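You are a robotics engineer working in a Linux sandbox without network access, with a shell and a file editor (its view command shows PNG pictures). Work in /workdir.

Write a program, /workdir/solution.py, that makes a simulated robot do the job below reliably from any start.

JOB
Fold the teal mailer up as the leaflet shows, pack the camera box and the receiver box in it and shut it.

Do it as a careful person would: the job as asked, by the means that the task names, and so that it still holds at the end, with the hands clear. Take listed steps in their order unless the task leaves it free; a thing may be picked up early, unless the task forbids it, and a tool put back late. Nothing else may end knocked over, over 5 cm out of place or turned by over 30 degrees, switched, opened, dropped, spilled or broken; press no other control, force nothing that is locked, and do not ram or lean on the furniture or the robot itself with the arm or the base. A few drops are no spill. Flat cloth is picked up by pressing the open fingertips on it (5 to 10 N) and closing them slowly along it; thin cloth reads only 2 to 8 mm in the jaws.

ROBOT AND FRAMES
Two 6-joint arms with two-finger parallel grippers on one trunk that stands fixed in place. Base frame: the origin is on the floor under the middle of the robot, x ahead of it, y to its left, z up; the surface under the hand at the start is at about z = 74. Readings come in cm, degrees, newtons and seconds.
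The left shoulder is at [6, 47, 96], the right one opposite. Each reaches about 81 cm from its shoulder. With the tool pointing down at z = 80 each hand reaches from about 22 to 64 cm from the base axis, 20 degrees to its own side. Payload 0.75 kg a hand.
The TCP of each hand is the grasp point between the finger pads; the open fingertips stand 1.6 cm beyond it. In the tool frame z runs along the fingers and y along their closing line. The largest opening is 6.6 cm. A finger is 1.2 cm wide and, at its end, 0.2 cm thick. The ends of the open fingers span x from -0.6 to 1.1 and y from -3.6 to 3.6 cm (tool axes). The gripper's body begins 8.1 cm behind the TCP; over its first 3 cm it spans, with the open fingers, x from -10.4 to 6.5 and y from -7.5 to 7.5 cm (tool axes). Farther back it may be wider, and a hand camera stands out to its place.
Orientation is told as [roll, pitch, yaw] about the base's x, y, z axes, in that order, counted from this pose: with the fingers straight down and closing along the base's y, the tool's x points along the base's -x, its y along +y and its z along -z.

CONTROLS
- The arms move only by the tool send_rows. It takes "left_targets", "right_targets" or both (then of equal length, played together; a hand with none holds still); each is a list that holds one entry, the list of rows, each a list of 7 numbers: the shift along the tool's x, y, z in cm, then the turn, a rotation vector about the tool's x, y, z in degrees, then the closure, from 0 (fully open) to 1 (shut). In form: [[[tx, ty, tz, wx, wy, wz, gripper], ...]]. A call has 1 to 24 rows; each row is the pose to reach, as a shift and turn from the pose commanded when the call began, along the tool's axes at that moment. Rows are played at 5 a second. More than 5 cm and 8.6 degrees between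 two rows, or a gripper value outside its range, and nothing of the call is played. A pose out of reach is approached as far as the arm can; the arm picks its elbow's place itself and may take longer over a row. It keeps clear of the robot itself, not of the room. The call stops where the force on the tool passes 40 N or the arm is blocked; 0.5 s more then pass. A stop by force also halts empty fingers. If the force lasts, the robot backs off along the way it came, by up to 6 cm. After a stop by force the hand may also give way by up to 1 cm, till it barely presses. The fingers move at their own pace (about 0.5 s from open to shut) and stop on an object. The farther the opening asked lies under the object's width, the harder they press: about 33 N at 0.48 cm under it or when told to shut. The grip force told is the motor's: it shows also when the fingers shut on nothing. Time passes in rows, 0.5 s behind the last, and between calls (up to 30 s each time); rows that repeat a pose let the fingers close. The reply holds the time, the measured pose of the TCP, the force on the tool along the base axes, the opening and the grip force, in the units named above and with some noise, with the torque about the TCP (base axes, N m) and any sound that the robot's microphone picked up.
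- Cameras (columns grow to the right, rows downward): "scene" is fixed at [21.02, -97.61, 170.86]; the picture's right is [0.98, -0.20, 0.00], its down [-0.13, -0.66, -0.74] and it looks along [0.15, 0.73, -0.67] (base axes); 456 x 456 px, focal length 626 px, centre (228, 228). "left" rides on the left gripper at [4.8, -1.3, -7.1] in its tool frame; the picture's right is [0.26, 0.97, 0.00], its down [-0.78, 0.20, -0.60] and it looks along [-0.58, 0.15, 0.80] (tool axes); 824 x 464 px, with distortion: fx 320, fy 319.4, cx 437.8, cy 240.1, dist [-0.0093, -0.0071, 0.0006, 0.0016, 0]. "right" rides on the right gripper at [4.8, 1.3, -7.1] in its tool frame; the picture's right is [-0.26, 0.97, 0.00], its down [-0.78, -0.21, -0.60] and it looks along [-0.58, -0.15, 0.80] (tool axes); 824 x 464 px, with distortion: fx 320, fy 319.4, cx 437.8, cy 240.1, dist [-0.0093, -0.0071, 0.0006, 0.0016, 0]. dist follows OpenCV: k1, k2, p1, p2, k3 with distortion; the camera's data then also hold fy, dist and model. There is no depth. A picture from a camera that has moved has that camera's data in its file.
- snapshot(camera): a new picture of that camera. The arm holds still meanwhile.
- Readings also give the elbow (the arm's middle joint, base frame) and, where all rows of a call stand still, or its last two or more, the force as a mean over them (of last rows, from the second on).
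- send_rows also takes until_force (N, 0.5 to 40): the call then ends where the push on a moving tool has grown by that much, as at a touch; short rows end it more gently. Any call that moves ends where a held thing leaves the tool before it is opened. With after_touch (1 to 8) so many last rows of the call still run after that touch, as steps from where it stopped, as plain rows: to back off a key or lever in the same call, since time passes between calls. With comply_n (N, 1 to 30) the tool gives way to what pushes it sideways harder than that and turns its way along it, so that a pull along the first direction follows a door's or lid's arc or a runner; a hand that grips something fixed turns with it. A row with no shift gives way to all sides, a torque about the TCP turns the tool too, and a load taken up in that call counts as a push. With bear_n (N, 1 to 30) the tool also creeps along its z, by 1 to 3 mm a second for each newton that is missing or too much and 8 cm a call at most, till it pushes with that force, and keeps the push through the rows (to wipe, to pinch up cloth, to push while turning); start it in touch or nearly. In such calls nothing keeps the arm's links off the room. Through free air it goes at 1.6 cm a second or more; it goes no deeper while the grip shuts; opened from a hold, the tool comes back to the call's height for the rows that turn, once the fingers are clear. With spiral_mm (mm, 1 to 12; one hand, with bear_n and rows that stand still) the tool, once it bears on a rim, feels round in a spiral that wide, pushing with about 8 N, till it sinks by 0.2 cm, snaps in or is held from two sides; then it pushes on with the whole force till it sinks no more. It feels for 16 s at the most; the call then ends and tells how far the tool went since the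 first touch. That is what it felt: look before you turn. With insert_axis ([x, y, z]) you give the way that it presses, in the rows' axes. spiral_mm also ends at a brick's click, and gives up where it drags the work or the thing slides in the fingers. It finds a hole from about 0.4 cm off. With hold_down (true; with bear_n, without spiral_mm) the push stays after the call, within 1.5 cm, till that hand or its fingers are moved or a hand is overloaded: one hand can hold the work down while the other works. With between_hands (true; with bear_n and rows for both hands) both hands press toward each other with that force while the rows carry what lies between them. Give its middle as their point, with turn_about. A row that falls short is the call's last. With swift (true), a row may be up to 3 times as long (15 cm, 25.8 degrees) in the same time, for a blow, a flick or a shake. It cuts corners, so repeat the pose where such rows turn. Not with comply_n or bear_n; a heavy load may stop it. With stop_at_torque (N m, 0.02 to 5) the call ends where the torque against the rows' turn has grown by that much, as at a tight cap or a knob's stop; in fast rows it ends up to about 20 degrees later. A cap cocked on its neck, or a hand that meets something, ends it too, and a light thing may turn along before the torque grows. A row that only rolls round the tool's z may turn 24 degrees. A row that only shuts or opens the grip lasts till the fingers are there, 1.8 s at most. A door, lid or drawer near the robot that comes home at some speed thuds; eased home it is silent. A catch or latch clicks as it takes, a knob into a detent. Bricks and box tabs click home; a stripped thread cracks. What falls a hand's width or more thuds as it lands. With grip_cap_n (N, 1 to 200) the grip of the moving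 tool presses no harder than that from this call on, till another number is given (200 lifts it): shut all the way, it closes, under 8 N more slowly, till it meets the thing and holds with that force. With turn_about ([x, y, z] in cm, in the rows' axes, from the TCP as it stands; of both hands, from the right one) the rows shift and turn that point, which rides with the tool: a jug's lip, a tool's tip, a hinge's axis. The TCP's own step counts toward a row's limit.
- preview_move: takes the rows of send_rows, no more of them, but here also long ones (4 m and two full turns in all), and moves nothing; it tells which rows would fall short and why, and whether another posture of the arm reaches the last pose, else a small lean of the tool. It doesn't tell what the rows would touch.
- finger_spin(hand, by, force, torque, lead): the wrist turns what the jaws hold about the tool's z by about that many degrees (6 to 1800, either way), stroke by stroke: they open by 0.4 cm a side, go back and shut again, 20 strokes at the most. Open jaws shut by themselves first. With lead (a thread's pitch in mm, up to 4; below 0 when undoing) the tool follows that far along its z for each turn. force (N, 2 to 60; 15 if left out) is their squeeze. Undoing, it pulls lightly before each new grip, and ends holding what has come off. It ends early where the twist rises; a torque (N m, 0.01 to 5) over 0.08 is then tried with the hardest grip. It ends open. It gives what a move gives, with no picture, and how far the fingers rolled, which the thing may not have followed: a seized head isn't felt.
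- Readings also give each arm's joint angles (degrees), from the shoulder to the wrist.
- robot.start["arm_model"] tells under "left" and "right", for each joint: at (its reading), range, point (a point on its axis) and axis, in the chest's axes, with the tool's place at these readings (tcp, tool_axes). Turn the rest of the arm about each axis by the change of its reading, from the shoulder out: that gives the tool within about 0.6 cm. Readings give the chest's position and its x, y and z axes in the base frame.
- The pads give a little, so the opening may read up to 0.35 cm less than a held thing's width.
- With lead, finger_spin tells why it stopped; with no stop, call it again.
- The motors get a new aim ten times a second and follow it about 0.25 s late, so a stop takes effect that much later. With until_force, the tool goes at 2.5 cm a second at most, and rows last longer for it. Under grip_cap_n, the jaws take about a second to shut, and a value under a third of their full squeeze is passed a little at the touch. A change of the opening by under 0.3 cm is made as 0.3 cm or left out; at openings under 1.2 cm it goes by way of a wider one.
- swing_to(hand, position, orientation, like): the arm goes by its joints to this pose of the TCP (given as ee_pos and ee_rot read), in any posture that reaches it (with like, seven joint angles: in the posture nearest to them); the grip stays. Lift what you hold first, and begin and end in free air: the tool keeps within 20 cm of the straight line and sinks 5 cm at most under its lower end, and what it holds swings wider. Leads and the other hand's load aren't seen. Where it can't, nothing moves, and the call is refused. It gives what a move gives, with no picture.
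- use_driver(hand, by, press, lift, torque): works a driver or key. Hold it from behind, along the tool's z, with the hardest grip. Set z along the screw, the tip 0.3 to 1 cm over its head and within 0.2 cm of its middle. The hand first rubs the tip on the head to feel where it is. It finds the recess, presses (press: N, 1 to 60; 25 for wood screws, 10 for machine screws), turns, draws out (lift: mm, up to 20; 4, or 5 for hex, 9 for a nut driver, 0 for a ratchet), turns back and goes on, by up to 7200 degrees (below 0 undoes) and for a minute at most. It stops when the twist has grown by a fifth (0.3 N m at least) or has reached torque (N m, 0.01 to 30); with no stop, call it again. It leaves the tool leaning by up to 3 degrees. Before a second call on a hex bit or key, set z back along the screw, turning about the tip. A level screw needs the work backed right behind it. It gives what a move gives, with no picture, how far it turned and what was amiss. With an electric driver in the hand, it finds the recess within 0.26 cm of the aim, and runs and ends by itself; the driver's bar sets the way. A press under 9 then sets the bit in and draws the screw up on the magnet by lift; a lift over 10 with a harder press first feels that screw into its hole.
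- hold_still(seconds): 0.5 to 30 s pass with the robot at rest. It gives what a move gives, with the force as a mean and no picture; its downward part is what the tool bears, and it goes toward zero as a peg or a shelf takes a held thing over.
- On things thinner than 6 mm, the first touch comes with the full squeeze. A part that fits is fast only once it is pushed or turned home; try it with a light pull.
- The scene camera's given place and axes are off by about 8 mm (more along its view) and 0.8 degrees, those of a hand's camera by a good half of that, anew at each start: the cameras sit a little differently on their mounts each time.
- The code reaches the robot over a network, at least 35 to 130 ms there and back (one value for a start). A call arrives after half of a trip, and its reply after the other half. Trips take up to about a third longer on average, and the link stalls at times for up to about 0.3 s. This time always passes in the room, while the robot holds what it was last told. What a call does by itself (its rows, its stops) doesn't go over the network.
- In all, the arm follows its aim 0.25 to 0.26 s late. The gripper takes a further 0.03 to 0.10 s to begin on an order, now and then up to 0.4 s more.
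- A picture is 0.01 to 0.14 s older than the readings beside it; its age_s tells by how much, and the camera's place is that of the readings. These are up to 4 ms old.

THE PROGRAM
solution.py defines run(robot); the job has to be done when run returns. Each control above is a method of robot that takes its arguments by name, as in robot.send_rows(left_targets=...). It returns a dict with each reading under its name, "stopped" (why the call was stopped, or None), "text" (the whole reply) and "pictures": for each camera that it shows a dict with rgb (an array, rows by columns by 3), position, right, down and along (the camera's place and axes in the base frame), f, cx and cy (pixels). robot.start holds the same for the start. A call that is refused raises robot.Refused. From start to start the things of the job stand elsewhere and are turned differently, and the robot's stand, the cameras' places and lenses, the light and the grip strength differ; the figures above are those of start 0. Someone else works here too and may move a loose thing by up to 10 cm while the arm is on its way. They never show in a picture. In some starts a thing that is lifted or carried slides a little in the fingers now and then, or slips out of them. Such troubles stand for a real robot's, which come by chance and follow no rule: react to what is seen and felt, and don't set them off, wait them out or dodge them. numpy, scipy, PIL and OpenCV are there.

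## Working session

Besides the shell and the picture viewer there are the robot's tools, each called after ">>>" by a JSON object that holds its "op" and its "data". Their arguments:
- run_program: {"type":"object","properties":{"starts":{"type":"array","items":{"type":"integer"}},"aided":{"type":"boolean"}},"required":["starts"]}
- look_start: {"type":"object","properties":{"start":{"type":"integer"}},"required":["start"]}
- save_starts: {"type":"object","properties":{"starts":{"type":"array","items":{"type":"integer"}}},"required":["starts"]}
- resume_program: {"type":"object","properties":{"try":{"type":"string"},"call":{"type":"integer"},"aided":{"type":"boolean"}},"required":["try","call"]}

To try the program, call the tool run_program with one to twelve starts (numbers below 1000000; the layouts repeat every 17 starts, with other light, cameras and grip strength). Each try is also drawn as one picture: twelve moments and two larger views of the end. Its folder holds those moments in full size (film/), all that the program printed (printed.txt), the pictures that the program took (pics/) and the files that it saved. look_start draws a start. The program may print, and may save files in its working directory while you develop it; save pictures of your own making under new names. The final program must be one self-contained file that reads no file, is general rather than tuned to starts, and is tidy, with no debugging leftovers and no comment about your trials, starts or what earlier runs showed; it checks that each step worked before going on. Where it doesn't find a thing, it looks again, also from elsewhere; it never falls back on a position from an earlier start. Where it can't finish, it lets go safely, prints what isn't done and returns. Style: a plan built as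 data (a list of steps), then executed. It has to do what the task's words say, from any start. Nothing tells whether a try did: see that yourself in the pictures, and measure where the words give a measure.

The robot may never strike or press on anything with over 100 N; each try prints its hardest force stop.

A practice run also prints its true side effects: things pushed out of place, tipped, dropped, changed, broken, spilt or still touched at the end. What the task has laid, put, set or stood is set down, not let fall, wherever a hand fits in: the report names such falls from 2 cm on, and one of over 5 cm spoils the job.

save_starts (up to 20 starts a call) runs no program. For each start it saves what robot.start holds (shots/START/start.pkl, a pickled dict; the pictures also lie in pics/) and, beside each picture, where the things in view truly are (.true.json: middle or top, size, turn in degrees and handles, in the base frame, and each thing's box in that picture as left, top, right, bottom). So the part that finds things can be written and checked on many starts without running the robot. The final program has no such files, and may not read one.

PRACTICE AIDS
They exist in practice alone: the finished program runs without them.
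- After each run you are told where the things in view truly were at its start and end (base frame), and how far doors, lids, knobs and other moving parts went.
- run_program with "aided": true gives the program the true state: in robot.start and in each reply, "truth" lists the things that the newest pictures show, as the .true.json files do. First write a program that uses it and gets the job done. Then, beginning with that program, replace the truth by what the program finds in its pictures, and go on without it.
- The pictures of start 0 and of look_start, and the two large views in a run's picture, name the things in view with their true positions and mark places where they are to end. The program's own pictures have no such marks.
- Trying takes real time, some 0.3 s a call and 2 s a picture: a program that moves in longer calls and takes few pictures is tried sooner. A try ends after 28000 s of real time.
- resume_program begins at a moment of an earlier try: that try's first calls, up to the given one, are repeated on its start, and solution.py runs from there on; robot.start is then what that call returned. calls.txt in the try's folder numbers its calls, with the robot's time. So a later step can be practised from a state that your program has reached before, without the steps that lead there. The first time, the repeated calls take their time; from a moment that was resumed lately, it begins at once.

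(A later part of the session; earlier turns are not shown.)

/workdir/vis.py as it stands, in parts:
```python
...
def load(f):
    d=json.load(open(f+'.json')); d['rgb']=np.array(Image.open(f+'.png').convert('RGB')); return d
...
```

```bash
cd /workdir && cat src/b_model.py src/c_vision.py
```

```text
# ------------------------------------------------------------------------------ the mailer

CARD = 0.3


def arc(x, y, radius, start, end, count):
    return [(x + radius * cos(a), y + radius * sin(a)) for a in np.linspace(start, end, count)]


def mirrored(half):
    return half + [(x, -y) for x, y in reversed(half)]


# A panel of the flat blank: its parent, a point on its crease, the crease's axis, its outline.
Panel = namedtuple("Panel", "parent pivot axis outline")


def blank_panels():
    panels = {
        "floor": Panel(None, (0, 0), EZ, mirrored([(-5.65, 9.33), (5.65, 9.33)])),
        "front": Panel("floor", (-5.65, 0), EY,
                       mirrored(arc(-11.9, 0, 1, 15, 90, 4) + [(-11.9, 8.97), (-5.65, 8.97)])),
        "back": Panel("floor", (5.65, 0), -EY, mirrored([(5.65, 8.97), (11.95, 8.97)])),
        "lid": Panel("back", (11.95, 0), -EY, mirrored([(11.95, 8.2), (23.0, 8.2)])),
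        "tuck": Panel("lid", (23.0, 0), -EY, mirrored([(23.0, 7.7)] + arc(26.55, 5.7, 2, 90, 0, 4))),
    }
    ear = [(5.97, 8.97), (6.03, 13.6), (6.3, 14.15), (10.25, 14.15), (11.55, 11.7), (11.7, 8.97)]
    wing = [(12.1, 8.2), (12.6, 9.75), (13.55, 11.15), (15.05, 12.5), (16.8, 13.55), (20.4, 13.55), (22.15, 8.2)]
    for side in (LEFT, RIGHT):
        for name, parent, crease, outline in (
                ("front ear", "front", 9.0, [(-x, y) for x, y in ear]),
                ("back ear", "back", 9.0, ear),
                ("wing", "lid", 8.17, wing),
                ("outer", "floor", 9.33, [(-5.8, 9.33), (-5.8, 15.63), (5.8, 15.63), (5.8, 9.33)]),
                ("top", ("outer", side), 15.63, [(-5.33, 15.63), (-5.33, 16.3), (5.33, 16.3), (5.33, 15.63)]),
                ("inner", ("top", side), 16.3, [(-5.33, 16.3), (-5.13, 22.43), (5.13, 22.43), (5.33, 16.3)])):
            panels[name, side] = Panel(parent, (0, side * crease), side * EX, [(x, side * y) for x, y in outline])
    return panels


PANELS = blank_panels()


class Mailer:
    """Where the mailer lies (x, y, yaw) and how far each panel is folded."""

    def __init__(self, place, folds=None):
        self.place = np.array(place, float)
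        self.folds = {name: 0.0 for name in PANELS} if folds is None else dict(folds)

    @property
    def axes(self):
        return rz(self.place[2])

    def to_base(self, points):
        return np.asarray(points, float) @ self.axes.T + vec(*self.place[:2], TABLE)

    def from_base(self, points):
        return (np.asarray(points, float) - vec(*self.place[:2], TABLE)) @ self.axes

    def frames(self):
        """For each panel, the turn and shift that take the flat blank's points to the base frame."""
        frames = {None: (self.axes, vec(*self.place[:2], TABLE))}
        for name, panel in PANELS.items():
            axes, origin = frames[panel.parent]
            pivot, index = vec(*panel.pivot, CARD / 2), int(np.abs(panel.axis).argmax())
            folded = axes @ axis_turn(index, panel.axis[index] * self.folds[name])
            frames[name] = folded, origin + (axes - folded) @ pivot
        return frames


def edge_samples(outline, step=0.6, margin=0.3):
    """Points along an outline, and the outward normal at each."""
    corners = np.array(outline, float)
    following = np.roll(corners, -1, 0)
    sense = np.sign((corners[:, 0] * following[:, 1] - corners[:, 1] * following[:, 0]).sum())
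    points, normals = [], []
    for a, b in zip(corners, following):
        length = np.linalg.norm(b - a)
        count = int((length - 2 * margin) / step + 1) if length > 2 * margin else 0
        along = (b - a) / length
        for k in range(count):
            points.append((a + b) / 2 + along * step * (k - (count - 1) / 2))
            normals.append(sense * vec(along[1], -along[0]))
    return np.array(points), np.array(normals)


def all_edges():
    """Samples of all panels' outlines: the panel of each, its point and its normal in the flat blank."""
    samples = [edge_samples(panel.outline) for panel in PANELS.values()]
    owners = np.concatenate([[index] * len(points) for index, (points, _) in enumerate(samples)])
    return (owners, *(np.pad(np.concatenate(part), ((0, 0), (0, 1))) for part in zip(*samples)))


def panel_map():
    """The flat blank as a raster of millimetres that holds each panel's number, from 1 on."""
    raster = np.zeros((601, 601), np.uint8)
    for index, panel in enumerate(PANELS.values()):
        cv2.fillPoly(raster, [np.round(10 * np.array(panel.outline)[:, ::-1] + 300).astype(np.int32)], index + 1)
    return raster


EDGE_OWNER, EDGE_POINT, EDGE_NORMAL = all_edges()
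PANEL_MAP = panel_map()


# ------------------------------------------------------------------------------------ vision

class View:
    """A picture, what its colours say, and where its camera is."""

    def __init__(self, picture, arm=None):
        self.lens = (picture["f"], picture.get("fy", picture["f"]), picture["cx"] - 0.5, picture["cy"] - 0.5)
        self.distortion = picture.get("dist", np.zeros(5))
        self.origin = np.array(picture["position"], float)
        self.axes = np.array([picture["right"], picture["down"], picture["along"]], float).T
        if arm:
            axes = self.axes @ arm.mount[1].T
            self.joints = arm.invert(self.origin - axes @ arm.mount[0], axes)
            self.origin, self.axes = arm.camera_pose(self.joints)
        self.rgb = cv2.GaussianBlur(np.asarray(picture["rgb"], np.float32), (0, 0), 0.7)
        red, green, blue = cv2.split(self.rgb)
        self.light = self.rgb.mean(2)
        self.tint = green - red
        teal = (self.tint > 0.3 * self.light) & (self.tint > 14) & (blue - red > 0.5 * self.tint) & (blue < 1.35 * green)
        plain = (self.tint < 0.15 * self.light) & (self.light > 85)
        self.evidence = teal.astype(np.float32) - plain

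    def project(self, points, pose=None):
        origin, axes = pose or (self.origin, self.axes)
        local = (np.asarray(points, float) - origin) @ axes
        depth = np.maximum(local[..., 2], 1e-3)
        x, y = local[..., 0] / depth, local[..., 1] / depth
        k1, k2, p1, p2, k3 = self.distortion
        r = np.minimum(x * x + y * y, 4)
        gain = 1 + k1 * r + k2 * r ** 2 + k3 * r ** 3
        x, y = (x * gain + 2 * p1 * x * y + p2 * (r + 2 * x * x), y * gain + p1 * (r + 2 * y * y) + 2 * p2 * x * y)
        fx, fy, cx, cy = self.lens
        return np.stack([fx * x + cx, fy * y + cy], -1)

    def rays(self, pixels, pose=None):
        fx, fy, cx, cy = self.lens
        flat = cv2.undistortPoints(np.array(pixels, float).reshape(-1, 1, 2), np.array([[fx, 0, cx], [0, fy, cy], [0, 0, 1]]),
                                   np.array(self.distortion, float))[:, 0]
        return np.c_[flat, np.ones(len(flat))] @ (pose[1] if pose else self.axes).T

    def moved(self, error):
        """The camera's pose after a shift and a turn in its own axes."""
        return self.origin + self.axes @ error[:3], self.axes @ turn(error[3:])


def sample(image, pixels):
    pixels = np.clip(pixels, -9999, 9999).astype(np.float32)
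    return cv2.remap(image, pixels[..., 0], pixels[..., 1], cv2.INTER_LINEAR)


def stack_frames(mailer):
    frames = mailer.frames()
    return np.array([frames[name][0] for name in PANELS]), np.array([frames[name][1] for name in PANELS])


def place_points(mailer, owners, points):
    axes, origins = stack_frames(mailer)
    return np.einsum("nij,nj->ni", axes[owners], points) + origins[owners]


def covered(mailer, origin, rays):
    """Which rays from `origin` meet the mailer."""
    turns, origins = stack_frames(mailer)
    starts = np.einsum("pi,pij->pj", origin - origins, turns) - CARD / 2 * EZ
    ways = rays @ turns
    depth = -starts[:, None, 2] / (ways[..., 2] + 1e-9)
    cells = np.clip(10 * (starts[:, None, :2] + depth[..., None] * ways[..., :2]) + 300.5, 0, 600).astype(int)
    return ((PANEL_MAP[cells[..., 0], cells[..., 1]] == np.arange(1, len(turns) + 1)[:, None]) & (depth > 0)).any(0)


# Edge samples of the mailer matched in a picture: their panels, their points in the flat blank,
# the pixels where they were found and the edges' normals there.
Matches = namedtuple("Matches", "owners points pixels normals")


def match_outline(view, mailer, reach, pose=None):
    """Look for the step from teal to table within `reach` pixels of each edge of the silhouette."""
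    origin, axes = pose or (view.origin, view.axes)
    turns, origins = stack_frames(mailer)
    inside_seen = ((origin - origins) * turns[:, :, 2]).sum(1) > CARD / 2
    flat = EDGE_POINT + np.outer(inside_seen[EDGE_OWNER] * CARD, EZ)
    points, outward, along = (place_points(mailer, EDGE_OWNER, flat + 0.05 * step)
                              for step in (0, EDGE_NORMAL, np.cross(EDGE_NORMAL, EZ)))
    pixels = view.project(points, pose)
    normals = (view.project(along, pose) - pixels)[:, ::-1] * vec(-1, 1)
    normals /= np.linalg.norm(normals, axis=1)[:, None] + 1e-9
    normals *= np.sign(((view.project(outward, pose) - pixels) * normals).sum(1))[:, None]
    steps = np.arange(-reach - 5, reach + 5.1, 0.5)
    lines = pixels[:, None] + normals[:, None] * steps[None, :, None]
    tint, evidence = sample(view.tint, lines), sample(view.evidence, lines)
    drop = tint[:, 8:-12] - tint[:, 12:-8]
    score = np.where((evidence[:, 4:-16] > 0.5) & (evidence[:, 20:] < -0.5), drop, 0)
    rows = np.arange(len(points))
    best = np.argmax(score * np.exp(-0.5 * (steps[10:-10] / reach) ** 2), 1).clip(1, drop.shape[1] - 2)
    a, b, c = drop[rows, best - 1], drop[rows, best], drop[rows, best + 1]
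    found = steps[10:-10][best] + 0.5 * np.clip(0.5 * (a - c) / np.minimum(a - 2 * b + c, -1e-3), -1, 1)
    depth = (points - origin) @ axes[:, 2]
    good = (score[rows, best] > 6) & (depth > 2)
    for gap in (0.3, 0.6):
        probes = pixels + normals * (gap * view.lens[0] / np.maximum(depth, 2))[:, None]
        good &= ~covered(mailer, origin, view.rays(np.clip(probes, -200, 1200), pose))
    return Matches(EDGE_OWNER[good], flat[good], (pixels + normals * found[:, None])[good], normals[good])


def misfit(view, matches, points, pose=None):
    """How many pixels each matched edge lies from where `points` would show."""
    return ((view.project(points, pose) - matches.pixels) * matches.normals).sum(1)


def find_blank(view, centre=(36, 0, 0), shift=24, yaw=90, cell=0.5):
    """The best place of the flat blank near `centre`, and the share of its area that confirms it."""
    half = 32
    span = np.arange(-shift - half, shift + half + cell / 2, cell)
    x, y = np.meshgrid(centre[0] + span, centre[1] + span, indexing="ij")
    grid = np.stack([x, y, np.full_like(x, TABLE + CARD)], -1)
    ground = sample(view.evidence, view.project(grid)) * ((grid - view.origin) @ view.axes[:, 2] > 2)
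    size, best = int(2 * half / cell) + 1, (-np.inf, None)
    for angle in centre[2] + np.arange(-yaw, yaw + 1, 2):
        shape = np.zeros((size, size), np.uint8)
        for panel in PANELS.values():
            corners = (np.array(panel.outline) @ rz(angle)[:2, :2].T + half)[:, ::-1] / cell
            cv2.fillPoly(shape, [np.round(corners * 16).astype(np.int32)], 1, shift=4)
        rim = cv2.dilate(shape, np.ones((9, 9), np.uint8)) - shape
        scores = cv2.matchTemplate(ground.astype(np.float32), shape.astype(np.float32) - rim, cv2.TM_CCORR)
        i, j = np.unravel_index(scores.argmax(), scores.shape)
        if scores[i, j] / (shape.sum() + rim.sum()) > best[0]:
            best = (scores[i, j] / (shape.sum() + rim.sum()),
                    vec(centre[0] - shift + i * cell, centre[1] - shift + j * cell, angle))
    return best[1], best[0]


def locate_camera(view, mailer, start=np.zeros(6), reaches=(24, 12, 6, 3, 3)):
    """The correction of the camera's pose that fits the mailer's outline, and the matches."""
    error = start
    for reach in reaches:
        matches = match_outline(view, mailer, reach, view.moved(error))
        points = place_points(mailer, matches.owners, matches.points)
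        if len(points) < 25:
            return None, None
        error, _ = robust_fit(lambda e: misfit(view, matches, points, view.moved(e)),
                              error, start, [2] * 3 + [3] * 3, reach / 3)
    if np.median(np.abs(misfit(view, matches, points, view.moved(error)))) > 0.8:
        return None, None
    return error, matches


def track(views, mailer, unsure=(), steps=(2, 1, 0.5)):
    """Fit the mailer's place and folds to the views.  `unsure` maps panels to the angles worth trying.

    Returns the fitted mailer and the number of edge samples that confirm it."""
    grids = []
    for view in views:
        pixels = np.stack(np.meshgrid(*(np.arange(4, size, 8) for size in view.tint.shape[::-1])), -1).reshape(-1, 2)
        weights = view.evidence[pixels[:, 1], pixels[:, 0]]
        grids.append((view.origin, view.rays(pixels[weights != 0]), weights[weights != 0]))

    def state(x):
        return Mailer(x[:3], zip(PANELS, x[3:]))

    def overlap(x):
        return sum(weights @ covered(state(x), origin, rays) for origin, rays, weights in grids)

    x, units = np.r_[mailer.place, list(mailer.folds.values())], np.eye(3 + len(PANELS))
    slots = {name: 3 + index for index, name in enumerate(PANELS)}
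    for step in steps:
        for name in unsure:
            tries = unsure[name] if step == steps[0] else x[slots[name]] + step * np.arange(-6, 7, 3)
            x = max((x + (angle - x[slots[name]]) * units[slots[name]] for angle in tries), key=overlap)
        best, moves = overlap(x), np.r_[units[:3], -units[:3]] * step * np.r_[1, 1, 3, np.zeros(len(PANELS))]
        for _ in range(12):
            gain, move = max(((overlap(x + move) - best, move) for move in moves), key=lambda pair: pair[0])
            if gain <= 2:
                break
            x, best = x + move, best + gain
    mean = x
    spread = [1, 1, 3] + [5 if name in unsure or mailer.folds[name] else 0.1 for name in PANELS]
    for reach in (10, 5, 3):
        found = [(view, match_outline(view, state(x), reach)) for view in views]

        def residuals(x):
            return np.concatenate([misfit(view, matches, place_points(state(x), matches.owners, matches.points))
                                   for view, matches in found])

        x, _ = robust_fit(residuals, x, mean, spread, reach / 3, rounds=2)
    x[3:] *= np.array(spread[3:]) > 1
    return state(x), int((np.abs(residuals(x)) < 2).sum())


def fingertip_pixels(views, mount):
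    """The two fingertips' corners in pictures of one open hand, whose camera is at `mount`."""
    light = np.percentile([view.rgb.max(2) for view in views], 80, axis=0)
    middle, far = views[0].project([TIP, 100 * EZ], mount)
    dark = ndimage.binary_opening(light < 0.35 * np.median(light[:100]) + 30)
    labels, _ = ndimage.label(dark)
    fingers = np.argwhere(np.isin(labels, labels[-2:][dark[-2:]]))[:, ::-1].astype(float)
    across = (fingers - middle) @ vec(far[1] - middle[1], middle[0] - far[0])
    tips = []
    for half in (fingers[across > 0], fingers[across < 0]):
        distance = np.linalg.norm(half - far, axis=1)
        tips.append(half[distance < distance.min() + 1].mean(0))
    return np.array(tips)


FINGER_CORNERS = np.array([[0.68, -3.33, 1.55], [0.68, 3.33, 1.55]])


def calibrate(shots, mailer):
    """Fit the arms' joint offsets, their cameras' mounts and the blank's place to pictures of it.

    `shots` lists (view, matches) for each arm.  Returns the typical misfit in pixels."""
    tips = {arm: fingertip_pixels([view for view, _ in own], arm.mount) for arm, own in shots.items()}

    def residuals(x):
        mailer.place, result = x[:3], []
        for (arm, own), values in zip(shots.items(), x[3:].reshape(2, 18)):
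            arm.offsets, arm.shift, arm.tool_shift, arm.camera_error = np.split(values, [6, 9, 12])
            result.append((own[0][0].project(FINGER_CORNERS, arm.true_mount()) - tips[arm]).ravel())
            result += [misfit(view, matches, mailer.to_base(matches.points), arm.camera_pose(view.joints)) / 3
                       for view, matches in own if matches is not None]
        return np.concatenate(result)

    mean = np.r_[mailer.place, np.zeros(36)]
    spread = [3, 3, 5] + 2 * ([1, 1, 1, 2.5, 2.5, 2.5] + [0.3] * 3 + [0.1] * 3 + [0.7] * 3 + [0.5] * 3)
    x = mean
    for scale in (20, 5, 1.5, 0.7):
        x, _ = robust_fit(residuals, x, mean, spread, scale, rounds=2)
    return 3 * np.median(np.abs(residuals(x)))
```

```bash
cd /workdir && cat src/d_job.py src/e_fold.py
```

```text
# ------------------------------------------------------------------------- moving and looking

REST = vec(25, -30, 122, 0, 88, 0)
LOOK = vec(48, -10, 105, 0, 68, 0)
SURVEY = [vec(21, 26, 95, 21, 61, -116), vec(17, 16, 130, 80, 63, -43), vec(57, -10, 135, -50, 40, -12),
          vec(62, 44, 57, -11, 84, 33), vec(69, 27, 81, -15, 57, 113), vec(46, 5, 113, 2, 66, -29)]


def goal(point, axes, opening=None, tip=TIP, push=(0, 0, 0)):
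    return Goal(np.array(point, float), axes, opening, np.array(tip, float), np.array(push, float))


def lowest_tip(axes, y=0.0):
    """The end of the fingertip at `y` on the closing line that touches the table first."""
    return TIP + vec(-0.5 * np.clip(axes[2, 0] / 0.05, -1, 1), y, 0)


class Worker:
    """Moves and looks.  Goals are written for the left hand in the mailer frame, and are
    mirrored for the right hand."""

    def __init__(self, robot):
        self.robot, self.body = robot, Body(robot)
        self.arms = self.body.arms
        self.mailer = self.scene_error = None

    def placed(self, side, local):
        mirror, axes = np.diag([1.0, side, 1.0]), self.mailer.axes
        return Goal(self.mailer.to_base(mirror @ local.point), axes @ mirror @ local.axes @ mirror,
                    local.opening, mirror @ local.tip, axes @ mirror @ local.push)

    def both(self, plans, **options):
        self.body.move({self.arms[side]: [self.placed(side, g) for g in goals] for side, goals in plans.items()},
                       **options)

    def go(self, side, *goals, **options):
        self.both({side: goals}, **options)

    def tip_at(self, side, tip=TIP):
        mirror = vec(1, side, 1)
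        return mirror * self.mailer.from_base(self.arms[side].at(mirror * tip))

    def approach(self, goals, above=6.0):
        """Bring each hand in `goals` through free air over its goal, and down to it exactly."""
        targets = {self.arms[side]: self.placed(side, local) for side, local in goals.items()}
        opening = next(iter(goals.values())).opening
        self.body.sweep({arm: arm.solve(g.point + above * EZ - g.axes @ g.tip, g.axes)
                         for arm, g in targets.items()}, opening)
        self.body.move({arm: [g] for arm, g in targets.items()}, dwell=1)
        self.body.settle(*targets)

    def rise(self, *sides, by=(0, 0, 7), opening=None):
        """Ease off any push, then move the hands by a step in the mailer frame."""
        eased = {self.arms[side]: self.arms[side].aimed()._replace(push=np.zeros(3)) for side in sides}
        self.body.move({arm: [g, g._replace(point=g.point + self.mailer.axes @ (vec(1, arm.side, 1) * by),
                                            opening=opening)] for arm, g in eased.items()})

    def rest(self, *sides):
        self.body.sweep({self.arms[side]: REST for side in sides or self.arms})

    def hand_view(self, side):
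        arm = self.arms[side]
        return View(self.robot.snapshot(camera=arm.name)["pictures"][arm.name], arm)

    def scene_view(self):
        view = View(self.robot.snapshot(camera="scene")["pictures"]["scene"])
        if self.scene_error is not None:
            view.origin, view.axes = view.moved(self.scene_error)
        return view

    def look(self, *sides, unsure=()):
        """Update the mailer's state from the hand cameras, as the hands stand."""
        self.robot.hold_still(seconds=0.5)
        self.views = [self.hand_view(side) for side in sides or self.arms]
        self.mailer, support = track(self.views, self.mailer, unsure)
        return support

    def inspect(self, unsure=()):
        """Draw both hands back and look at the mailer from either side."""
        self.body.sweep({arm: LOOK for arm in self.arms.values()}, OPEN)
        return self.look(unsure=unsure)

    def survey(self):
        """Find the flat blank, and use it as the target to calibrate arms and cameras."""
        for arm in self.arms.values():
            self.body.anchor(arm)
        self.rest()
        self.mailer = Mailer(find_blank(self.scene_view())[0])
        shots = {}
        for side, arm in self.arms.items():
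            shots[arm] = []
            for joints in SURVEY:
                self.body.sweep({arm: joints}, OPEN)
                self.robot.hold_still(seconds=0.5)
                view = self.hand_view(side)
                rough = Mailer(find_blank(view, self.mailer.place, 6, 10)[0])
                shots[arm].append((view, locate_camera(view, rough)[1]))
            self.rest(side)
        error = calibrate(shots, self.mailer)
        self.scene_error = locate_camera(self.scene_view(), self.mailer)[0]
        return error


# ------------------------------------------------------------------------------------ folding

WALL_FOLDS = {
    "back": (1, -32, ((0, 70, 105, 140), (58, 14, -35, -76)), (8.4, 5, tool(-90, 15, -90)), (0, 18.5, tool(-90, 18, -90))),
    "front": (-1, 38, ((0, 15, 30, 50, 75, 100, 125, 145, 162), (73, 78, 75, 60, 30, -5, -25, -42, -50)),
              (-8.4, 5, tool(-90, 15, -90)), (0, 18.5, tool(-90, 18, -90))),
}
ENDS = {"back": 1, "front": -1}
EAR_PUSH = {-45: (-108, 52, 0), 20: (-100, 52, 0), 90: (-78, 52, 0), 145: (-70, 54, -10)}
EAR_GRIPS = {"back": {90: (35, 90)}, "front": {0: (0, -90), 55: (-18, -90), 105: (-18, -90), 143: (3, -90)}}
INNER_PUSH = {82: (60, -0.8, -80, 20), 108: (80, -0.4, -78, 25), 160: (84, 0.3, -77, 35), 180: (72, 0.3, -77, 35)}
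HOOK = tool(-90, 10, -90)
FAR_SIDE = (0, 18.5, tool(-90, 15, 0), 12, OPEN)
ON_FLOOR = (-1.5, 5.3, tool(0, 10, 180))


class Folder(Worker):

    def press(self, goals, force=10, opening=0):
        """Pin the card to the table with the fingertips, at (x, y, axes) for each side."""
        down = {side: goal((x, y, CARD), axes, opening, lowest_tip(axes)) for side, (x, y, axes) in goals.items()}
        self.approach({side: g._replace(point=g.point + 1.2 * EZ) for side, g in down.items()})
        self.body.move({self.arms[side]: [self.placed(side, g), self.placed(side, g._replace(push=-force * EZ))]
                        for side, g in down.items()}, step=0.5)

    def hook(self, side, x, y, length, angle, force=9, axes=HOOK):
        """Raise a flap that lies flat with its edge at y, while the other hand holds the blank: set
        a fingertip on the table, push it against the edge and follow the edge's arc."""
        pad = lowest_tip(axes, np.sign(axes[1, 1]) * OPEN / 2)
        edge = vec(x, y, 0.05)

        def at(point, push=(0, 0, 0)):
            return goal(point, axes, OPEN, pad, push)

        start = edge + 0.6 * EY
        self.approach({side: at(start + EZ)})
        self.go(side, at(start), at(start, -3 * EZ), step=0.4, dwell=1)
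        edge[2] = self.tip_at(side, pad)[2]
        self.go(side, at(edge, -2 * EZ - force * EY), at(edge, -force * EY), step=0.15, dwell=2)
        self.note("at", side, pad)
        self.go(side, *[at(edge + length * (rx(a) @ EY - EY), -force * rx(a) @ EY)
                        for a in np.arange(angle, 0, -17 / length)[::-1]])
        self.note("arc", side, pad)

    def slide(self, place, spot=(-2.5, 13.5), force=8, twist=10):
        """Pin both outer walls and slide the blank to a new place."""
        def upright(side):
            reach = self.mailer.to_base((spot[0], side * spot[1], 0)) - self.arms[side].shoulder
            lean = np.degrees(np.arcsin(np.clip((np.hypot(*reach[:2]) - 53) / 20, 0, 0.7)))
            return tool(side * (bearing(reach) - self.mailer.place[2]), lean, side * bearing(reach) + twist)

        self.press({side: (*spot, upright(side)) for side in self.arms}, force)
        start, paths = self.mailer.place.copy(), {side: [] for side in self.arms}
        way = np.array(place) - start
        for share in np.linspace(0, 1, 3 + int(max(np.hypot(*way[:2]) / 0.7, abs(way[2]) / 2.5))):
            self.mailer.place = start + share * way
            for side, path in paths.items():
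                axes = upright(side)
                path.append(self.placed(side, goal((*spot, CARD), axes, 0, lowest_tip(axes), -force * EZ)))
        for path in paths.values():
            for k in range(1, len(path)):
                heading = path[k].point - path[k - 1].point
                path[k] = path[k]._replace(push=path[k].push + 0.6 * force * heading / (np.linalg.norm(heading) + 0.01))
        self.body.move({self.arms[side]: path for side, path in paths.items()}, dwell=1)
        self.note("slid", LEFT), self.note("slid", RIGHT)
        self.rise(LEFT, RIGHT)

    def hold(self, side, x, y, axes, force=12, opening=0):
        self.press({side: (x, y, axes)}, force, opening)

    def fold_wall(self, side, wall):
        """Pinch an ear of the front or back wall and crease the wall far over by it, so that it
        springs back to upright."""
        end, slant, ear_path, holder, steady = WALL_FOLDS[wall]
        hinge = vec(5.65 * end, 0, CARD / 2)

        def pinching(angle, opening=0.0, back=0.0):
            self.mailer.folds.update({wall: min(angle, 147), (wall + " ear", side): np.interp(angle, *ear_path)})
            ear = ry(-end * angle) @ rx(np.interp(angle, *ear_path))
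            axes = ear @ rz(slant) @ tool(-90, 90, -90)
            point = hinge + ry(-end * angle) @ vec(3 * end, 9, 0) + 2.2 * ear[:, 1]
            return goal(point - back * axes[:, 2], axes, opening, TIP + max(opening - 0.8, 0) / 2 * EY)

        self.hold(-side, *holder)
        self.hook(side, 8.4 * end, 14.15, 5.15, 45)
        self.rise(side, by=(0, 2.5, 0))
        jaws = pinching(0, OPEN)
        pad = lowest_tip(jaws.axes, OPEN / 2)
        self.go(side, goal((8.8 * end, 15.3, 1.5), jaws.axes, OPEN, pad), goal((8.8 * end, 15.3, 0.35), jaws.axes, OPEN, pad), dwell=1)
        self.note("low", side, pad)
        self.go(side, goal((8.8 * end, 11.7, 0.35), jaws.axes, OPEN, pad), step=0.5)
        self.note("in", side, pad)
        self.mailer.folds[wall + " ear", side] = ear_path[1][0]
        self.go(side, jaws, step=0.5, dwell=1)
        self.note("open", side, pad)
        assert self.robot.m is None or self.robot.A.get('LFe' if end < 0 else 'LBe', 50) > 30
        self.go(side, pinching(0, 0.8), pinching(0), step=0.4, dwell=2)
        self.note("shut", side)
        self.rise(-side)
        self.hold(-side, *steady, force=8)

        for stop in (45, 90, 135, 160):
            self.go(side, *[pinching(a) for a in range(int(stop - 40 if stop < 150 else 140), stop + 1, 5)], dwell=1)
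            self.note("up %d" % stop, side)
        self.robot.hold_still(seconds=30)
        self.note("held", side)
        self.go(side, *[pinching(a) for a in range(155, 94, -5)], dwell=1)
        self.note("back", side)
        self.go(side, pinching(95)._replace(opening=2.5), pinching(90, back=7)._replace(opening=2.5))
        self.note("off", side)
        self.rise(-side)

    def on_ear(self, side, wall, wall_angle, angle, reach, height):
        """A point on a standing ear, and the ear's axes."""
        end = ENDS[wall]
        standing = ry(-end * wall_angle)
        ear = standing @ rx(angle)
        return vec(5.65 * end, 0, CARD / 2) + standing @ vec(height * end, 9, 0) + reach * ear[:, 1], ear

    def push_ear(self, side, wall="back", most=145):
        """Push an ear far round with the shut fingers, so that it springs back to square."""
        def pushing(angle, back=0.0):
            self.mailer.folds[wall + " ear", side] = max(angle, rests)
            point, ear = self.on_ear(side, wall, self.mailer.folds[wall], angle, 4.0, 1.7)
            axes = tool(*between(EAR_PUSH, angle))
            return goal(point - 0.5 * ear[:, 2] - back * axes[:, 2], axes, 0)

        rests = self.mailer.folds[wall + " ear", side]
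        first = min(rests, 60) - 35
        self.approach({side: pushing(first, 5)}, above=1.5)
        last = first
        for stop in (40, 90, most):
            self.go(side, *[pushing(a) for a in np.arange(stop, last - 1, -10)[::-1]], dwell=1)
            self.note("ear %d" % stop, side)
            last = stop
        self.robot.hold_still(seconds=8)
        rests = 86
        self.go(side, *[pushing(a) for a in range(most - 10, 59, -10)], pushing(60, 6))
        self.note("off")

    def square_ear(self, side, wall, most=90):
        """Pinch a standing ear, crease it by turning the hand, and leave it square with its wall upright."""
        def pinching(wall_angle, angle, opening=0.0, back=0.0):
            self.mailer.folds.update({wall: wall_angle, (wall + " ear", side): angle})
            point, ear = self.on_ear(side, wall, wall_angle, angle, 3.2, 3.6)
            lean, spin = between(EAR_GRIPS[wall], angle)
            axes = ear @ rz(ENDS[wall] * (lean - 90)) @ tool(-90, 90, spin)
            return goal(point - back * axes[:, 2], axes, opening)

        standing, first = self.mailer.folds[wall], self.mailer.folds[wall + " ear", side]
        self.approach({side: pinching(standing, first, 5, 4)}, above=3)
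        self.go(side, pinching(standing, first, 5), pinching(standing, first, 0.8), pinching(standing, first), step=1, dwell=2)
        self.note("shut", side)
        if most > 90:
            self.go(side, *[pinching(86, a) for a in np.arange(most, first, -10)[::-1]], dwell=1)
            self.note("over", side)
            self.robot.hold_still(seconds=8)
            self.go(side, *[pinching(86, a) for a in range(most - 10, 90, -10)])
        self.go(side, pinching(93, 92), dwell=2)
        self.note("square", side)
        self.go(side, pinching(92, 92, 2), pinching(88, 88, 2.5, 6))
        self.note("off")

    def on_wall(self, side, outer, top, inner, reach):
        """The point on the inner wall's face at `reach` from its crease, with the wall so bent."""
        self.mailer.folds.update({("outer", side): outer, ("top", side): top, ("inner", side): inner})
        return (vec(0, 9.33, CARD / 2) + rx(outer) @ (6.3 * EY + rx(top) @ (0.67 * EY + rx(inner) @ vec(0, reach, -CARD / 2))))[1:]

    def roll_wall(self, side):
        """Raise a side wall and bend its inner half over the ears, while the other hand holds the floor.
        The finger pushes close to the creases, so that the narrow top of the wall turns first."""
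        def scoop(y, z, push=(0, 0, 0), opening=OPEN):
            high = np.clip((z - 2) / 5, 0, 1)
            return goal((ON_FLOOR[0] - 2.3 * high, y, z), tool(-90 + 5 * high, 46 + 8 * high, 90), opening, TIP - opening / 2 * EY, push)

        self.hook(side, ON_FLOOR[0], 22.43, 6.8, 35, 10, tool(-90, 10, 90))
        self.rise(side, by=(0, 3, 0))
        self.on_wall(side, 0, 4, 6, 0)
        self.approach({side: scoop(23.8, 0.7)}, above=3)
        self.note("off", side)
        self.go(side, scoop(23.6, 0.1, -2 * EZ), scoop(21.4, 0.1, -2 * EZ), step=0.4, dwell=1)
        self.note("under", side, TIP - OPEN / 2 * EY)
        for point in ((19.8, 0.2), (19.3, 2.3), (18.3, 4.6)):
            self.go(side, scoop(*point), step=0.6, dwell=1)
            self.note("lift", side, TIP - OPEN / 2 * EY)
        for bent, push in (((30, 8, 20, 3.2), 2), ((50, 5, 18, 2.3), 2), ((72, 3, 16, 1.6), 3), ((90, 3, 16, 1.3), 3),
                           ((90, 20, 22, 1.3), 6), ((90, 40, 22, 1.4), 6), ((90, 52, 22, 1.8), 5), ((90, 60, 22, 2.4), 4)):
            self.go(side, scoop(*self.on_wall(side, *bent), push * rx(sum(bent[:3])) @ EZ), step=0.6, dwell=1)
            self.note("bend", side, TIP - OPEN / 2 * EY)
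        self.go(side, scoop(*self.on_wall(side, *bent), push * rx(sum(bent[:3])) @ EZ, 0), step=0.6, dwell=3)
        self.note("shut", side)

    def lock_wall(self, side):
        """Push the inner wall home with the far hand, and press the ridge down until the tabs click."""
        def pushing(bend, reach=5.2, push=0, down=0):
            top, x, heading, lean = between(INNER_PUSH, bend)
            y, z = self.on_wall(side, 90, top, bend - top, reach)
            return goal((x, -y, z), tool(heading, lean, 180 + heading), 0, push=(0, -push, -down))

        def backing(y, z, inward=0, down=0):
            return goal((0.8, y, z), tool(-85, 62, -40), 4.6, TIP + (-0.5, 2.3, 0), (0, -inward, -down))

        clicks = self.body.clicks
        self.rise(-side, by=(0, 0.5, 10))
        over = pushing(82, 4.6)
        self.go(-side, over._replace(point=over.point + 1.5 * EZ), over, pushing(95, 4.9), pushing(108), step=1, dwell=1)
        self.note("over", -side)
        self.rise(side, by=(0, 9, 3))
        self.note("left", side)
        self.approach({side: backing(14, 5.3)}, above=2)
        self.go(side, backing(9.5, 5.3), step=0.7, dwell=1)
        self.note("back", side)
        self.go(-side, *[pushing(bend) for bend in range(110, 151, 10)], step=0.7, dwell=1)
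        self.note("push", -side)
        for bend, force in ((163, 4), (171, 8), (177, 12), (180, 14)):
            self.both({-side: [pushing(bend, push=force, down=-force / 5)], side: [backing(9.5, 5.2, force, force / 5)]}, step=0.4, dwell=1)
            self.note("home", -side)
        for z, force in ((4.8, 4), (4.4, 10), (4.2, 15), (4.1, 20), (4.1, 25)):
            self.both({-side: [pushing(180, 9.6 - z, push=6, down=3)], side: [backing(9.5, z, 6, force)]}, step=0.4, dwell=2)
            self.note("press", side)
            if force >= 20 and self.body.clicks >= clicks + 2:
                break
        self.both({-side: [pushing(180, 5.4)], side: [backing(9.5, 5.2)]})
        self.both({-side: [pushing(160)], side: [backing(11, 6)]})
        self.note("off")
        self.rise(-side, by=(-1, 3, 9))
        self.rise(side, by=(0, 5, 5))
        self.note("clear")

    def note(self, *a):
        pass
```

```bash
cd /workdir && cat harness.py sim.py o.sh build.py mont.py; cat solution.py
```

```text
import pickle,sys,os,time,warnings,traceback
warnings.simplefilter('ignore')
import work
from work import *
np.set_printoptions(precision=2,suppress=True,linewidth=200)
Top=[c for c in vars(work).values() if isinstance(c,type) and issubclass(c,Worker)][-1]
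def out(*a):
    with open('out.txt','a') as f: print(*a,file=f)
SH={'left outer wall':'Lo','left wall top':'Lt','left inner wall':'Li','right outer wall':'Ro','right wall top':'Rt','right inner wall':'Ri','left front ear':'LFe','right front ear':'RFe','left back ear':'LBe','right back ear':'RBe','front wall':'F','back wall':'B','lid':'Lid','tuck flap':'T','left lid wing':'Lw','right lid wing':'Rw'}
KEY={'F':'front','B':'back','Lid':'lid','T':'tuck'}
for p,s in (('L',1),('R',-1)): KEY.update({p+k:(n,s) for k,n in dict(o='outer',t='top',i='inner',Fe='front ear',Be='back ear',w='wing').items()})
SHORT={v:k for k,v in KEY.items()}
KNOWN={'stops so far','stopped','text','clock','chest position','chest axes','truth','pictures'}|{h+'_'+k for h in ('left','right') for k in ('ee_pos','ee_rot','force','mean force','torque','gripper_width','finger_force','joint angles','elbow')}
class Proxy:
    def __init__(s,r): s.r=r; s.start=r.start; s.Refused=r.Refused; s.n=0; s.A={}; s.m=None; s.things={}; s.fresh=set(); s.see(r.start); s.job=None
    def see(s,r):
        s.clock=r.get('clock',0); s.fresh=set()
        for t in r.get('truth',[]):
            if t['name']=='teal mailer': s.m=t
            elif 'now' in t: s.A[SH[t['name'][12:]]]=t['now']; s.fresh.add(SH[t['name'][12:]])
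            else: s.things[t['name']]=t
        if s.m:
            M=Mailer((*s.m['centre'][:2],s.m['yaw']+90)); T={SH[t['name'][12:]]:t for t in r.get('truth',[]) if 'now' in t}
            for w,e,C in (('B',1,('Lid','LBe','RBe')),('F',-1,('LFe','RFe'))):
                E=[]
                for c in C:
                    if w in s.fresh or c not in T or (E and 'Lid' in T and w=='B'): continue
                    p=M.from_base(T[c]['centre']); a=T[c]['now']
                    own=np.degrees(np.arctan2(5.5*sin(a),6.3+5.5*cos(a)) if c=='Lid' else np.arctan2(2.47*sin(a),3.06))
                    E.append(np.degrees(np.arctan2(p[2]-.15,e*p[0]-5.65))-own)
                if E and abs(np.mean(E)-s.A.get(w,0))>2.5 and s.m['tilt']<1: s.A[w]=round(float(np.mean(E)),1)
    def __getattr__(s,k):
        def f(**kw):
            r=getattr(s.r,k)(**kw); s.n+=1; s.see(r)
            if k!="preview_move":
              for kk,v in r.items():
                if kk not in KNOWN and 'allow a turn' not in kk and v: out('   NOTE',s.n,kk,':',str(v)[:100])
            if r.get('stopped'): out('   STOP',s.n,r['stopped'])
            if k=='send_rows' and s.job:
                with open('log.pkl','ab') as f: pickle.dump(dict(n=s.n,clock=s.clock,A=dict(s.A),m=s.m,arms={a.name:(a.aim,a.slack,a.trim,a.push,np.delete(r[a.name+'_joint angles'],2),r[a.name+'_force'],a.name+'_targets' in kw) for a in s.job.arms.values()}),f)
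            return r
        return f
class Dev(Top):
    last={}
    def note(s,tag,side=None,tip=None):
        p=s.robot; t=''
        if side:
            a=s.arms[side]; r=s.body.reply; M=vec(1,side,1); tip=TIP if tip is None else tip
            t='%s tip%s e%s F%s w%.2f/%.0f'%(a.name[0],np.round(s.tip_at(side,tip),1),np.round(M*(s.mailer.axes.T@(a.at()-a.aimed().point)),1),np.round(M*(s.mailer.axes.T@r[a.name+'_force'])).astype(int),r[a.name+'_gripper_width'],r[a.name+'_finger_force'])
        now={k:round(v) for k,v in p.A.items()}
        if p.m: now['M']=(*p.m['centre'],p.m['yaw']+90,p.m['tilt'])
        out(p.n,tag,t,' '.join('%s=%s'%(k,str(v).replace(' ','')) for k,v in now.items() if v!=s.last.get(k,0))); s.last=now
    def truth(s):
        """aided: take the mailer's state from the truth"""
        p=s.robot
        if p.m is None: return
        new=vec(*p.m['centre'][:2],p.m['yaw']+90)
        if not hasattr(s,'dtruth'): s.dtruth=s.mailer.place-new
        if np.abs((new+s.dtruth-s.mailer.place)/[1,1,5]).max()>.12: s.mailer.place=new+s.dtruth
        for k,v in p.A.items(): s.mailer.folds[KEY[k]]=v
    def look(s,*sides,**k):
        before=Mailer(s.mailer.place,s.mailer.folds); t=time.process_time(); n=super().look(*sides,**k); p=s.robot
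        pickle.dump(dict(mailer=before,k=k,A=dict(p.A),m=p.m,views=[(v.rgb.astype(np.uint8),v.lens,v.distortion,v.origin,v.axes) for v in s.views]),open('look_%d.pkl'%p.n,'wb'))
        tr='' if not p.m else np.round(s.mailer.place-vec(*p.m['centre'][:2],p.m['yaw']+90),1)
        out(p.n,'look',np.round(s.mailer.place,1),'d',tr,'n',n,' '.join('%s=%.0f/%.0f'%(SHORT[k],v,p.A.get(SHORT[k],-99)) for k,v in s.mailer.folds.items() if v),'%.1fs'%(time.process_time()-t))
        return n
    def mark(s,name):
        s.views=None
        p=s.robot; s.robot=s.body.robot=None
        pickle.dump((s.__dict__,p.n,p.A,p.m,p.things),open('mark_%s.pkl'%name,'wb')); s.robot=s.body.robot=p
        out('MARK',name,'call',p.n,'t=%.0f'%p.clock,' '.join('%s=%.0f'%(k,p.A[k]) for k in SH.values() if abs(p.A.get(k,0))>=1.5))
def begin(robot,mark=None):
    p=Proxy(robot)
    if mark and (robot.start.get('clock',0)>1 or type(robot).__name__=='Fake'):
        run,name=mark.split(':'); j=Dev.__new__(Dev)
        j.__dict__,p.n,p.A,p.m,p.things=pickle.load(open('/workdir/runs/%s/mark_%s.pkl'%(run,name),'rb'))
        j.robot=j.body.robot=p; j.resumed=True; j.body.take(j.body.reply)
    else: j=Dev(p); j.resumed=False
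    p.job=j
    if type(robot).__name__=='Fake': robot.attach(j)
    return j
def guarded(f):
    def run(robot):
        try: f(robot)
        except Exception as e:
            if type(robot).__name__=='Fake': raise
            out('EXC',repr(e)[:300],[(x.name,x.lineno) for x in traceback.extract_tb(e.__traceback__)][1:])
    return run
def readlog(f):
    L=[]
    with open(f,'rb') as h:
        while True:
            try: L.append(pickle.load(h))
            except EOFError: return L
"""offline check: python3 sim.py [x y a]  (runs solution.py with ideal arms; prints tight spots)"""
import sys,os,inspect
from harness import *
def seg(a,b): a,b=vec(*a),vec(*b); return list(np.linspace(a,b,2+int(np.linalg.norm(b-a)/.8)))
def handpts(w):
    P=[];N=[]
    def add(n,p): P.extend(p); N.extend([n]*len(p))
    for sy in (-1,1):
        for x0,x1 in ((-.28,-2.2),(.72,2.6)):
            for y0,y1 in ((w/2,w/2),(w/2+.2,w/2+3)):
                l=seg((x0,sy*y0,1.57),(x1,sy*y1,-6)); add('tip',l[:5]); add('finger',l[5:])
    for x in (-2,2):
        for z in (-6.7,-8.5): add('rail',seg((x,-7.5,z),(x,7.5,z)))
    for y in (-2.3,2.3):
        for z in (-9.5,-14): add('mount',seg((-3,y,z),(-10.4,y,z)))
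        add('cam',seg((6.5,y,-7.2),(6.5,y,-10.5))+seg((3,y,-7.2),(6.5,y,-7.2)))
    for a in range(0,360,45): add('wrist',seg((4*cos(a),4*sin(a),-9),(4*cos(a),4*sin(a),-23)))
    return np.array(P),np.array(N)
def paneldist(m,P):
    F=m.frames(); o={}
    for n,pa in PANELS.items():
        L=(P-F[n][1])@F[n][0]; V=np.array(pa.outline); E=np.roll(V,-1,0)-V; D=L[:,None,:2]-V
        t=np.clip((D*E).sum(2)/(E*E).sum(1),0,1); d=np.linalg.norm(D-t[...,None]*E,axis=2).min(1)
        c=((V[:,1]>L[:,1:2])!=((V+E)[:,1]>L[:,1:2]))&(D[...,0]<E[:,0]*D[...,1]/np.where(E[:,1]==0,1e-9,E[:,1]))
        o[n]=np.hypot(np.where(c.sum(1)%2,0,d),L[:,2]-.15)-.15
    return o
class Fake:
    fake=1
    class Refused(Exception): pass
    def __init__(s,place): s.start=pickle.load(open('/workdir/shots/6/start.pkl','rb')); s.place=place; s.calls=s.rows=0; s.W={}
    def hold_still(s,**k): return {}
    snapshot=hold_still
    def attach(s,j):
        s.j=j; b=j.body; s.start.pop('truth',0); j.robot.m=None
        if j.mailer is None or len(sys.argv)>3: j.mailer=Mailer(s.place)
        def survey():
            j.rest()
            for side,a in j.arms.items():
                for q in SURVEY: b.sweep({a:q},OPEN)
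                j.rest(side)
        j.survey=survey; b.anchor=lambda a:None; b.settle=lambda *a,**k:None; b.play=s.play
        j.truth=j.note=j.mark=j.photo=lambda *a,**k:None; j.fake=True
        def look(*sides,unsure=()):
            for n in unsure: j.mailer.folds[n]=float(np.median(unsure[n]))
            return 999
        j.look=look
        SN={}; g0=work.goal; both=j.both; s.shown=None; s.morph=None
        def goal(*a,**k):
            g=g0(*a,**k); SN[id(g.point)]=(g,dict(j.mailer.folds)); return g
        work.goal=goal; import solution; solution.goal=goal
        def both2(plans,**k):
            n=max(map(len,plans.values())); end=dict(j.mailer.folds)
            for i in range(n):
                G={sd:[gs[min(i,len(gs)-1)]] for sd,gs in plans.items()}; g=next(iter(G.values()))[0]
                s.morph=(s.shown or end,SN.get(id(g.point),(0,end))[1]); both(G,**k); s.calls-=i>0
            s.morph=None; j.mailer.folds.update(end)
        j.both=both2
    def play(s,paths,**kw):
        j=s.j; W={}; s.calls+=1
        def warn(k,v,sg=1):
            if k not in W or sg*v<sg*W[k]: W[k]=v
            if os.environ.get('V') and os.environ['V'] in k: print(k,round(float(v),1),{SHORT[n]:round(x) for n,x in j.mailer.folds.items() if x},[(np.round(a.aim).astype(int).tolist(),j.tip_at(a.side).round(1).tolist()) for a in paths])
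        for i in range(len(next(iter(paths.values())))):
            s.rows+=1
            if s.morph:
                u=(i+1)/len(next(iter(paths.values()))); j.mailer.folds.update({k:v+(s.morph[1][k]-v)*u for k,v in s.morph[0].items()})
            s.shown=dict(j.mailer.folds)
            for a,path in paths.items():
                q,a.opening,push=path[i]; h=a.name[0]; old=a.command
                if np.abs(q-a.aim).max()>20: warn(h+' jump',np.abs(q-a.aim).max(),-1)
                a.command=a.command_for(q,push); a.joints=q; a.rounding=0; a.width=a.opening; a.grip=8
                if np.linalg.norm(a.command[0]-old[0])>4.9 or np.linalg.norm(turn_vector(old[1].T@a.command[1]))>8.5: warn(h+' ROW',0)
                if abs(q[4])<13: warn(h+' q4',abs(q[4]))
                m=np.minimum(q-JOINT_RANGE[:,0],JOINT_RANGE[:,1]-q)
                if m.min()<6: warn(h+' lim%d'%m.argmin(),m.min())
                p,R=a.true_pose(q); d=np.linalg.norm(p-20*R[:,2]-a.shoulder)
                if d>57.8: warn(h+' far',d,-1)
                P,N=handpts(a.opening); P=P@R.T+p; body=(N!='tip')&(N!='finger')
                if P[body,2].min()<75.5: warn(h+' table',P[body,2].min()-74)
                dp=np.maximum(P[:,0]-17.5,P[:,2]-83.3).min()
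                if dp<1.5: warn(h+' plate',dp)
                if P[:,0].max()>58: warn(h+' leaflet',P[:,0].max(),-1)
                pts=a.chain(q)[0]; P=np.r_[P,[x+4*o for x in seg(pts[2],pts[3])[::3] for o in (EX,-EX,EY,-EY,-EZ)]]; N=np.r_[N,['forearm']*(len(P)-len(N))]
                for n,dd in paneldist(j.mailer,P).items():
                    dd=np.where(N=='tip',9,dd); k=dd.argmin()
                    if dd[k]<(.5 if N[k]=='finger' else 1.2): warn('%s %s-%s'%(h,N[k],SHORT.get(n,n)),dd[k])
            C=[]
            for a in j.arms.values():
                p,R=a.true_pose(a.aim); P,N=handpts(a.opening); C.append(P@R.T+p); C.append(N)
            D=np.linalg.norm(C[0][:,None]-C[2],axis=2); fing=np.isin(C[1],('tip','finger'))[:,None]&np.isin(C[3],('tip','finger'))
            for DD,lim in ((np.where(fing,9,D),2.5),(np.where(fing,D,9),1)):
                i0,i1=np.unravel_index(DD.argmin(),D.shape)
                if DD.min()<lim: warn('hands %s/%s'%(C[1][i0],C[3][i1]),DD.min())
        if W:
            w=' '.join([f'{f.function}:{f.lineno}' for f in inspect.stack()[2:8] if ('work.py' in f.filename or 'solution' in f.filename) and f.function not in ('go','both','move','approach','sweep')][:3])
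            D=s.W.setdefault(w,{})
            for k,v in W.items(): D[k]=round(float(v if k not in D else (max if k.split()[-1] in ('jump','far','leaflet') else min)(v,D[k])),1)
if __name__=='__main__':
    os.makedirs('/tmp/fk',exist_ok=True); os.chdir('/tmp/fk')
    for f in os.listdir('.'): os.remove(f)
    import solution
    F=Fake([float(x) for x in sys.argv[1:4]] or [33.6,1.6,-14]); solution.run(F); [print(k,str(v).replace("'",'')) for k,v in F.W.items()]; print('calls',F.calls,'rows',F.rows)
#!/bin/bash
d=$(ls -d /workdir/runs/* | tail -${2:-1} | head -1); echo $d; cat $d/out.txt | sed 's/\[ */[/g; s/  */ /g' | ${1:-cat}
import glob
src=''.join(open(f).read() for f in sorted(glob.glob('/workdir/src/*.py')))
open('/workdir/work.py','w').write(src)
#!/usr/bin/env python3
"""mont.py out cols scale files... (file:x0,y0,x1,y1 crops)"""
import sys
from PIL import Image, ImageDraw
out,cols,sc=sys.argv[1],int(sys.argv[2]),float(sys.argv[3])
ims=[]
for f in sys.argv[4:]:
    crop=None
    if ':' in f: f,c=f.split(':'); crop=tuple(map(int,c.split(',')))
    im=Image.open(f).convert('RGB')
    if crop: im=im.crop(crop)
    im=im.resize((int(im.width*sc),int(im.height*sc)),Image.LANCZOS)
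    ImageDraw.Draw(im).text((3,3),f.split('/')[-1][:-4],fill=(255,0,0))
    ims.append(im)
w=max(i.width for i in ims); h=max(i.height for i in ims)
M=Image.new('RGB',(w*cols,h*((len(ims)+cols-1)//cols)))
for k,i in enumerate(ims): M.paste(i,(w*(k%cols),h*(k//cols)))
M.save('/workdir/pics/'+out+'.png')
import sys; sys.path.insert(0,'/workdir')
from harness import *
@guarded
def run(robot):
    j=begin(robot,'082_start6:wall1')
    j.mailer.folds.update({'front':88,'back':87,('outer',1):90,('top',1):90,('inner',1):90})
    for side in (RIGHT,):
        j.hold(-side,*ON_FLOOR)
        j.roll_wall(side); j.mark('bent%d'%side)
        j.lock_wall(side); j.mailer.folds.update({('outer',side):90,('top',side):90,('inner',side):90}); j.inspect(); j.mark('wall%d'%side)
```

```bash
cd /workdir && cat > t18.py <<'E'
import json,glob
from PIL import Image
M=Image.new('RGB',(9*150,4*150))
for s in range(17):
    f=glob.glob(f'shots/{s}/pics/*scene.png')[0]
    T=json.load(open(f[:-4]+'.true.json'))
    T=T if isinstance(T,list) else T.get('things',T)
    im=Image.open(f).convert('RGB')
    for k,n in enumerate(('camera box','receiver box')):
        t=[t for t in T if t['name']==n]
        if not t: print(s,n,'none'); continue
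        t=t[0]; b=[v for kk,v in t.items() if 'box' in kk]
        print(s,n[:3],t['centre'][:2],t['yaw'],t['size'],b, end=' | ')
        if not b: continue
        b=b[0]; cx,cy=(b[0]+b[2])/2,(b[1]+b[3])/2
        M.paste(im.crop((cx-25,cy-25,cx+25,cy+25)).resize((150,150),Image.LANCZOS),(150*(s%9),150*(2*(s//9)+k)))
    print()
M.save('pics/boxes.png')
E
python3 t18.py; python3 mont.py a 2 0.8 runs/084_start6/pics/396_left.png runs/084_start6/pics/397_right.png
```

```text
0 cam [30.7, 27.0] -41.0 [5.8, 4.6, 2.0] [[143, 170, 173, 193]] | 0 rec [35.9, -34.8] 179.0 [7.2, 4.2, 1.9] [[209, 370, 254, 402]] | 
1 cam [30.3, 29.0] -140.0 [5.8, 4.6, 2.0] [[183, 147, 202, 170]] | 1 rec [34.1, -37.2] 47.0 [7.2, 4.2, 1.9] [] | 
2 cam [29.9, 28.6] 31.0 [5.8, 4.6, 2.0] [[120, 159, 141, 184]] | 2 rec [27.3, -28.2] 94.0 [7.2, 4.2, 1.9] [[291, 289, 325, 318]] | 
3 cam [36.7, 27.9] -107.0 [5.8, 4.6, 2.0] [[141, 188, 161, 201]] | 3 rec [42.5, -36.4] 89.0 [7.2, 4.2, 1.9] [] | 
4 cam [36.1, 41.1] 19.0 [5.8, 4.6, 2.0] [[116, 184, 136, 206]] | 4 rec [38.5, -27.2] 18.0 [7.2, 4.2, 1.9] [[352, 261, 370, 289]] | 
5 cam [30.0, 31.8] -13.0 [5.8, 4.6, 2.0] [[170, 125, 194, 147]] | 5 rec [31.3, -40.9] 28.0 [7.2, 4.2, 1.9] [[305, 364, 325, 395]] | 
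6 cam [30.4, 32.8] 107.0 [5.8, 4.6, 2.0] [[118, 204, 142, 224]] | 6 rec [32.2, -37.0] 0.0 [7.2, 4.2, 1.9] [[306, 328, 332, 359]] | 
7 cam [35.3, 23.6] 42.0 [5.8, 4.6, 2.0] [[153, 133, 178, 160]] | 7 rec [40.2, -41.2] 33.0 [7.2, 4.2, 1.9] [[244, 354, 276, 390]] | 
8 cam [32.3, 27.1] -23.0 [5.8, 4.6, 2.0] [[208, 369, 240, 401]] | 8 rec [33.0, -40.9] -27.0 [7.2, 4.2, 1.9] [[257, 112, 273, 136]] | 
9 cam [35.0, 30.0] 111.0 [5.8, 4.6, 2.0] [[267, 106, 285, 128]] | 9 rec [41.2, -36.3] -154.0 [7.2, 4.2, 1.9] [[230, 332, 257, 349]] | 
10 cam [34.0, 41.5] 169.0 [5.8, 4.6, 2.0] [[196, 136, 217, 156]] | 10 rec [36.0, -25.4] -67.0 [7.2, 4.2, 1.9] [[296, 323, 324, 351]] | 
11 cam [33.8, 33.1] -118.0 [5.8, 4.6, 2.0] [[98, 257, 123, 276]] | 11 rec [32.0, -27.2] -146.0 [7.2, 4.2, 1.9] [[305, 176, 329, 197]] | 
12 cam [39.5, 19.8] 120.0 [5.8, 4.6, 2.0] [[164, 184, 191, 206]] | 12 rec [31.6, -33.2] 1.0 [7.2, 4.2, 1.9] [[336, 326, 369, 365]] | 
13 cam [37.5, 40.2] 51.0 [5.8, 4.6, 2.0] [[98, 190, 122, 207]] | 13 rec [38.2, -22.7] 99.0 [7.2, 4.2, 1.9] [[301, 267, 331, 289]] | 
14 cam [36.0, 37.3] 158.0 [5.8, 4.6, 2.0] [[136, 147, 162, 172]] | 14 rec [36.6, -32.0] -101.0 [7.2, 4.2, 1.9] [[345, 259, 370, 287]] | 
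15 cam [37.2, 39.4] -154.0 [5.8, 4.6, 2.0] [[82, 277, 114, 307]] | 15 rec [29.9, -22.4] -36.0 [7.2, 4.2, 1.9] [[317, 182, 336, 212]] | 
16 cam [31.6, 38.6] -93.0 [5.8, 4.6, 2.0] [[86, 319, 119, 352]] | 16 rec [29.5, -24.1] -87.0 [7.2, 4.2, 1.9] [[288, 153, 320, 185]] | 
```

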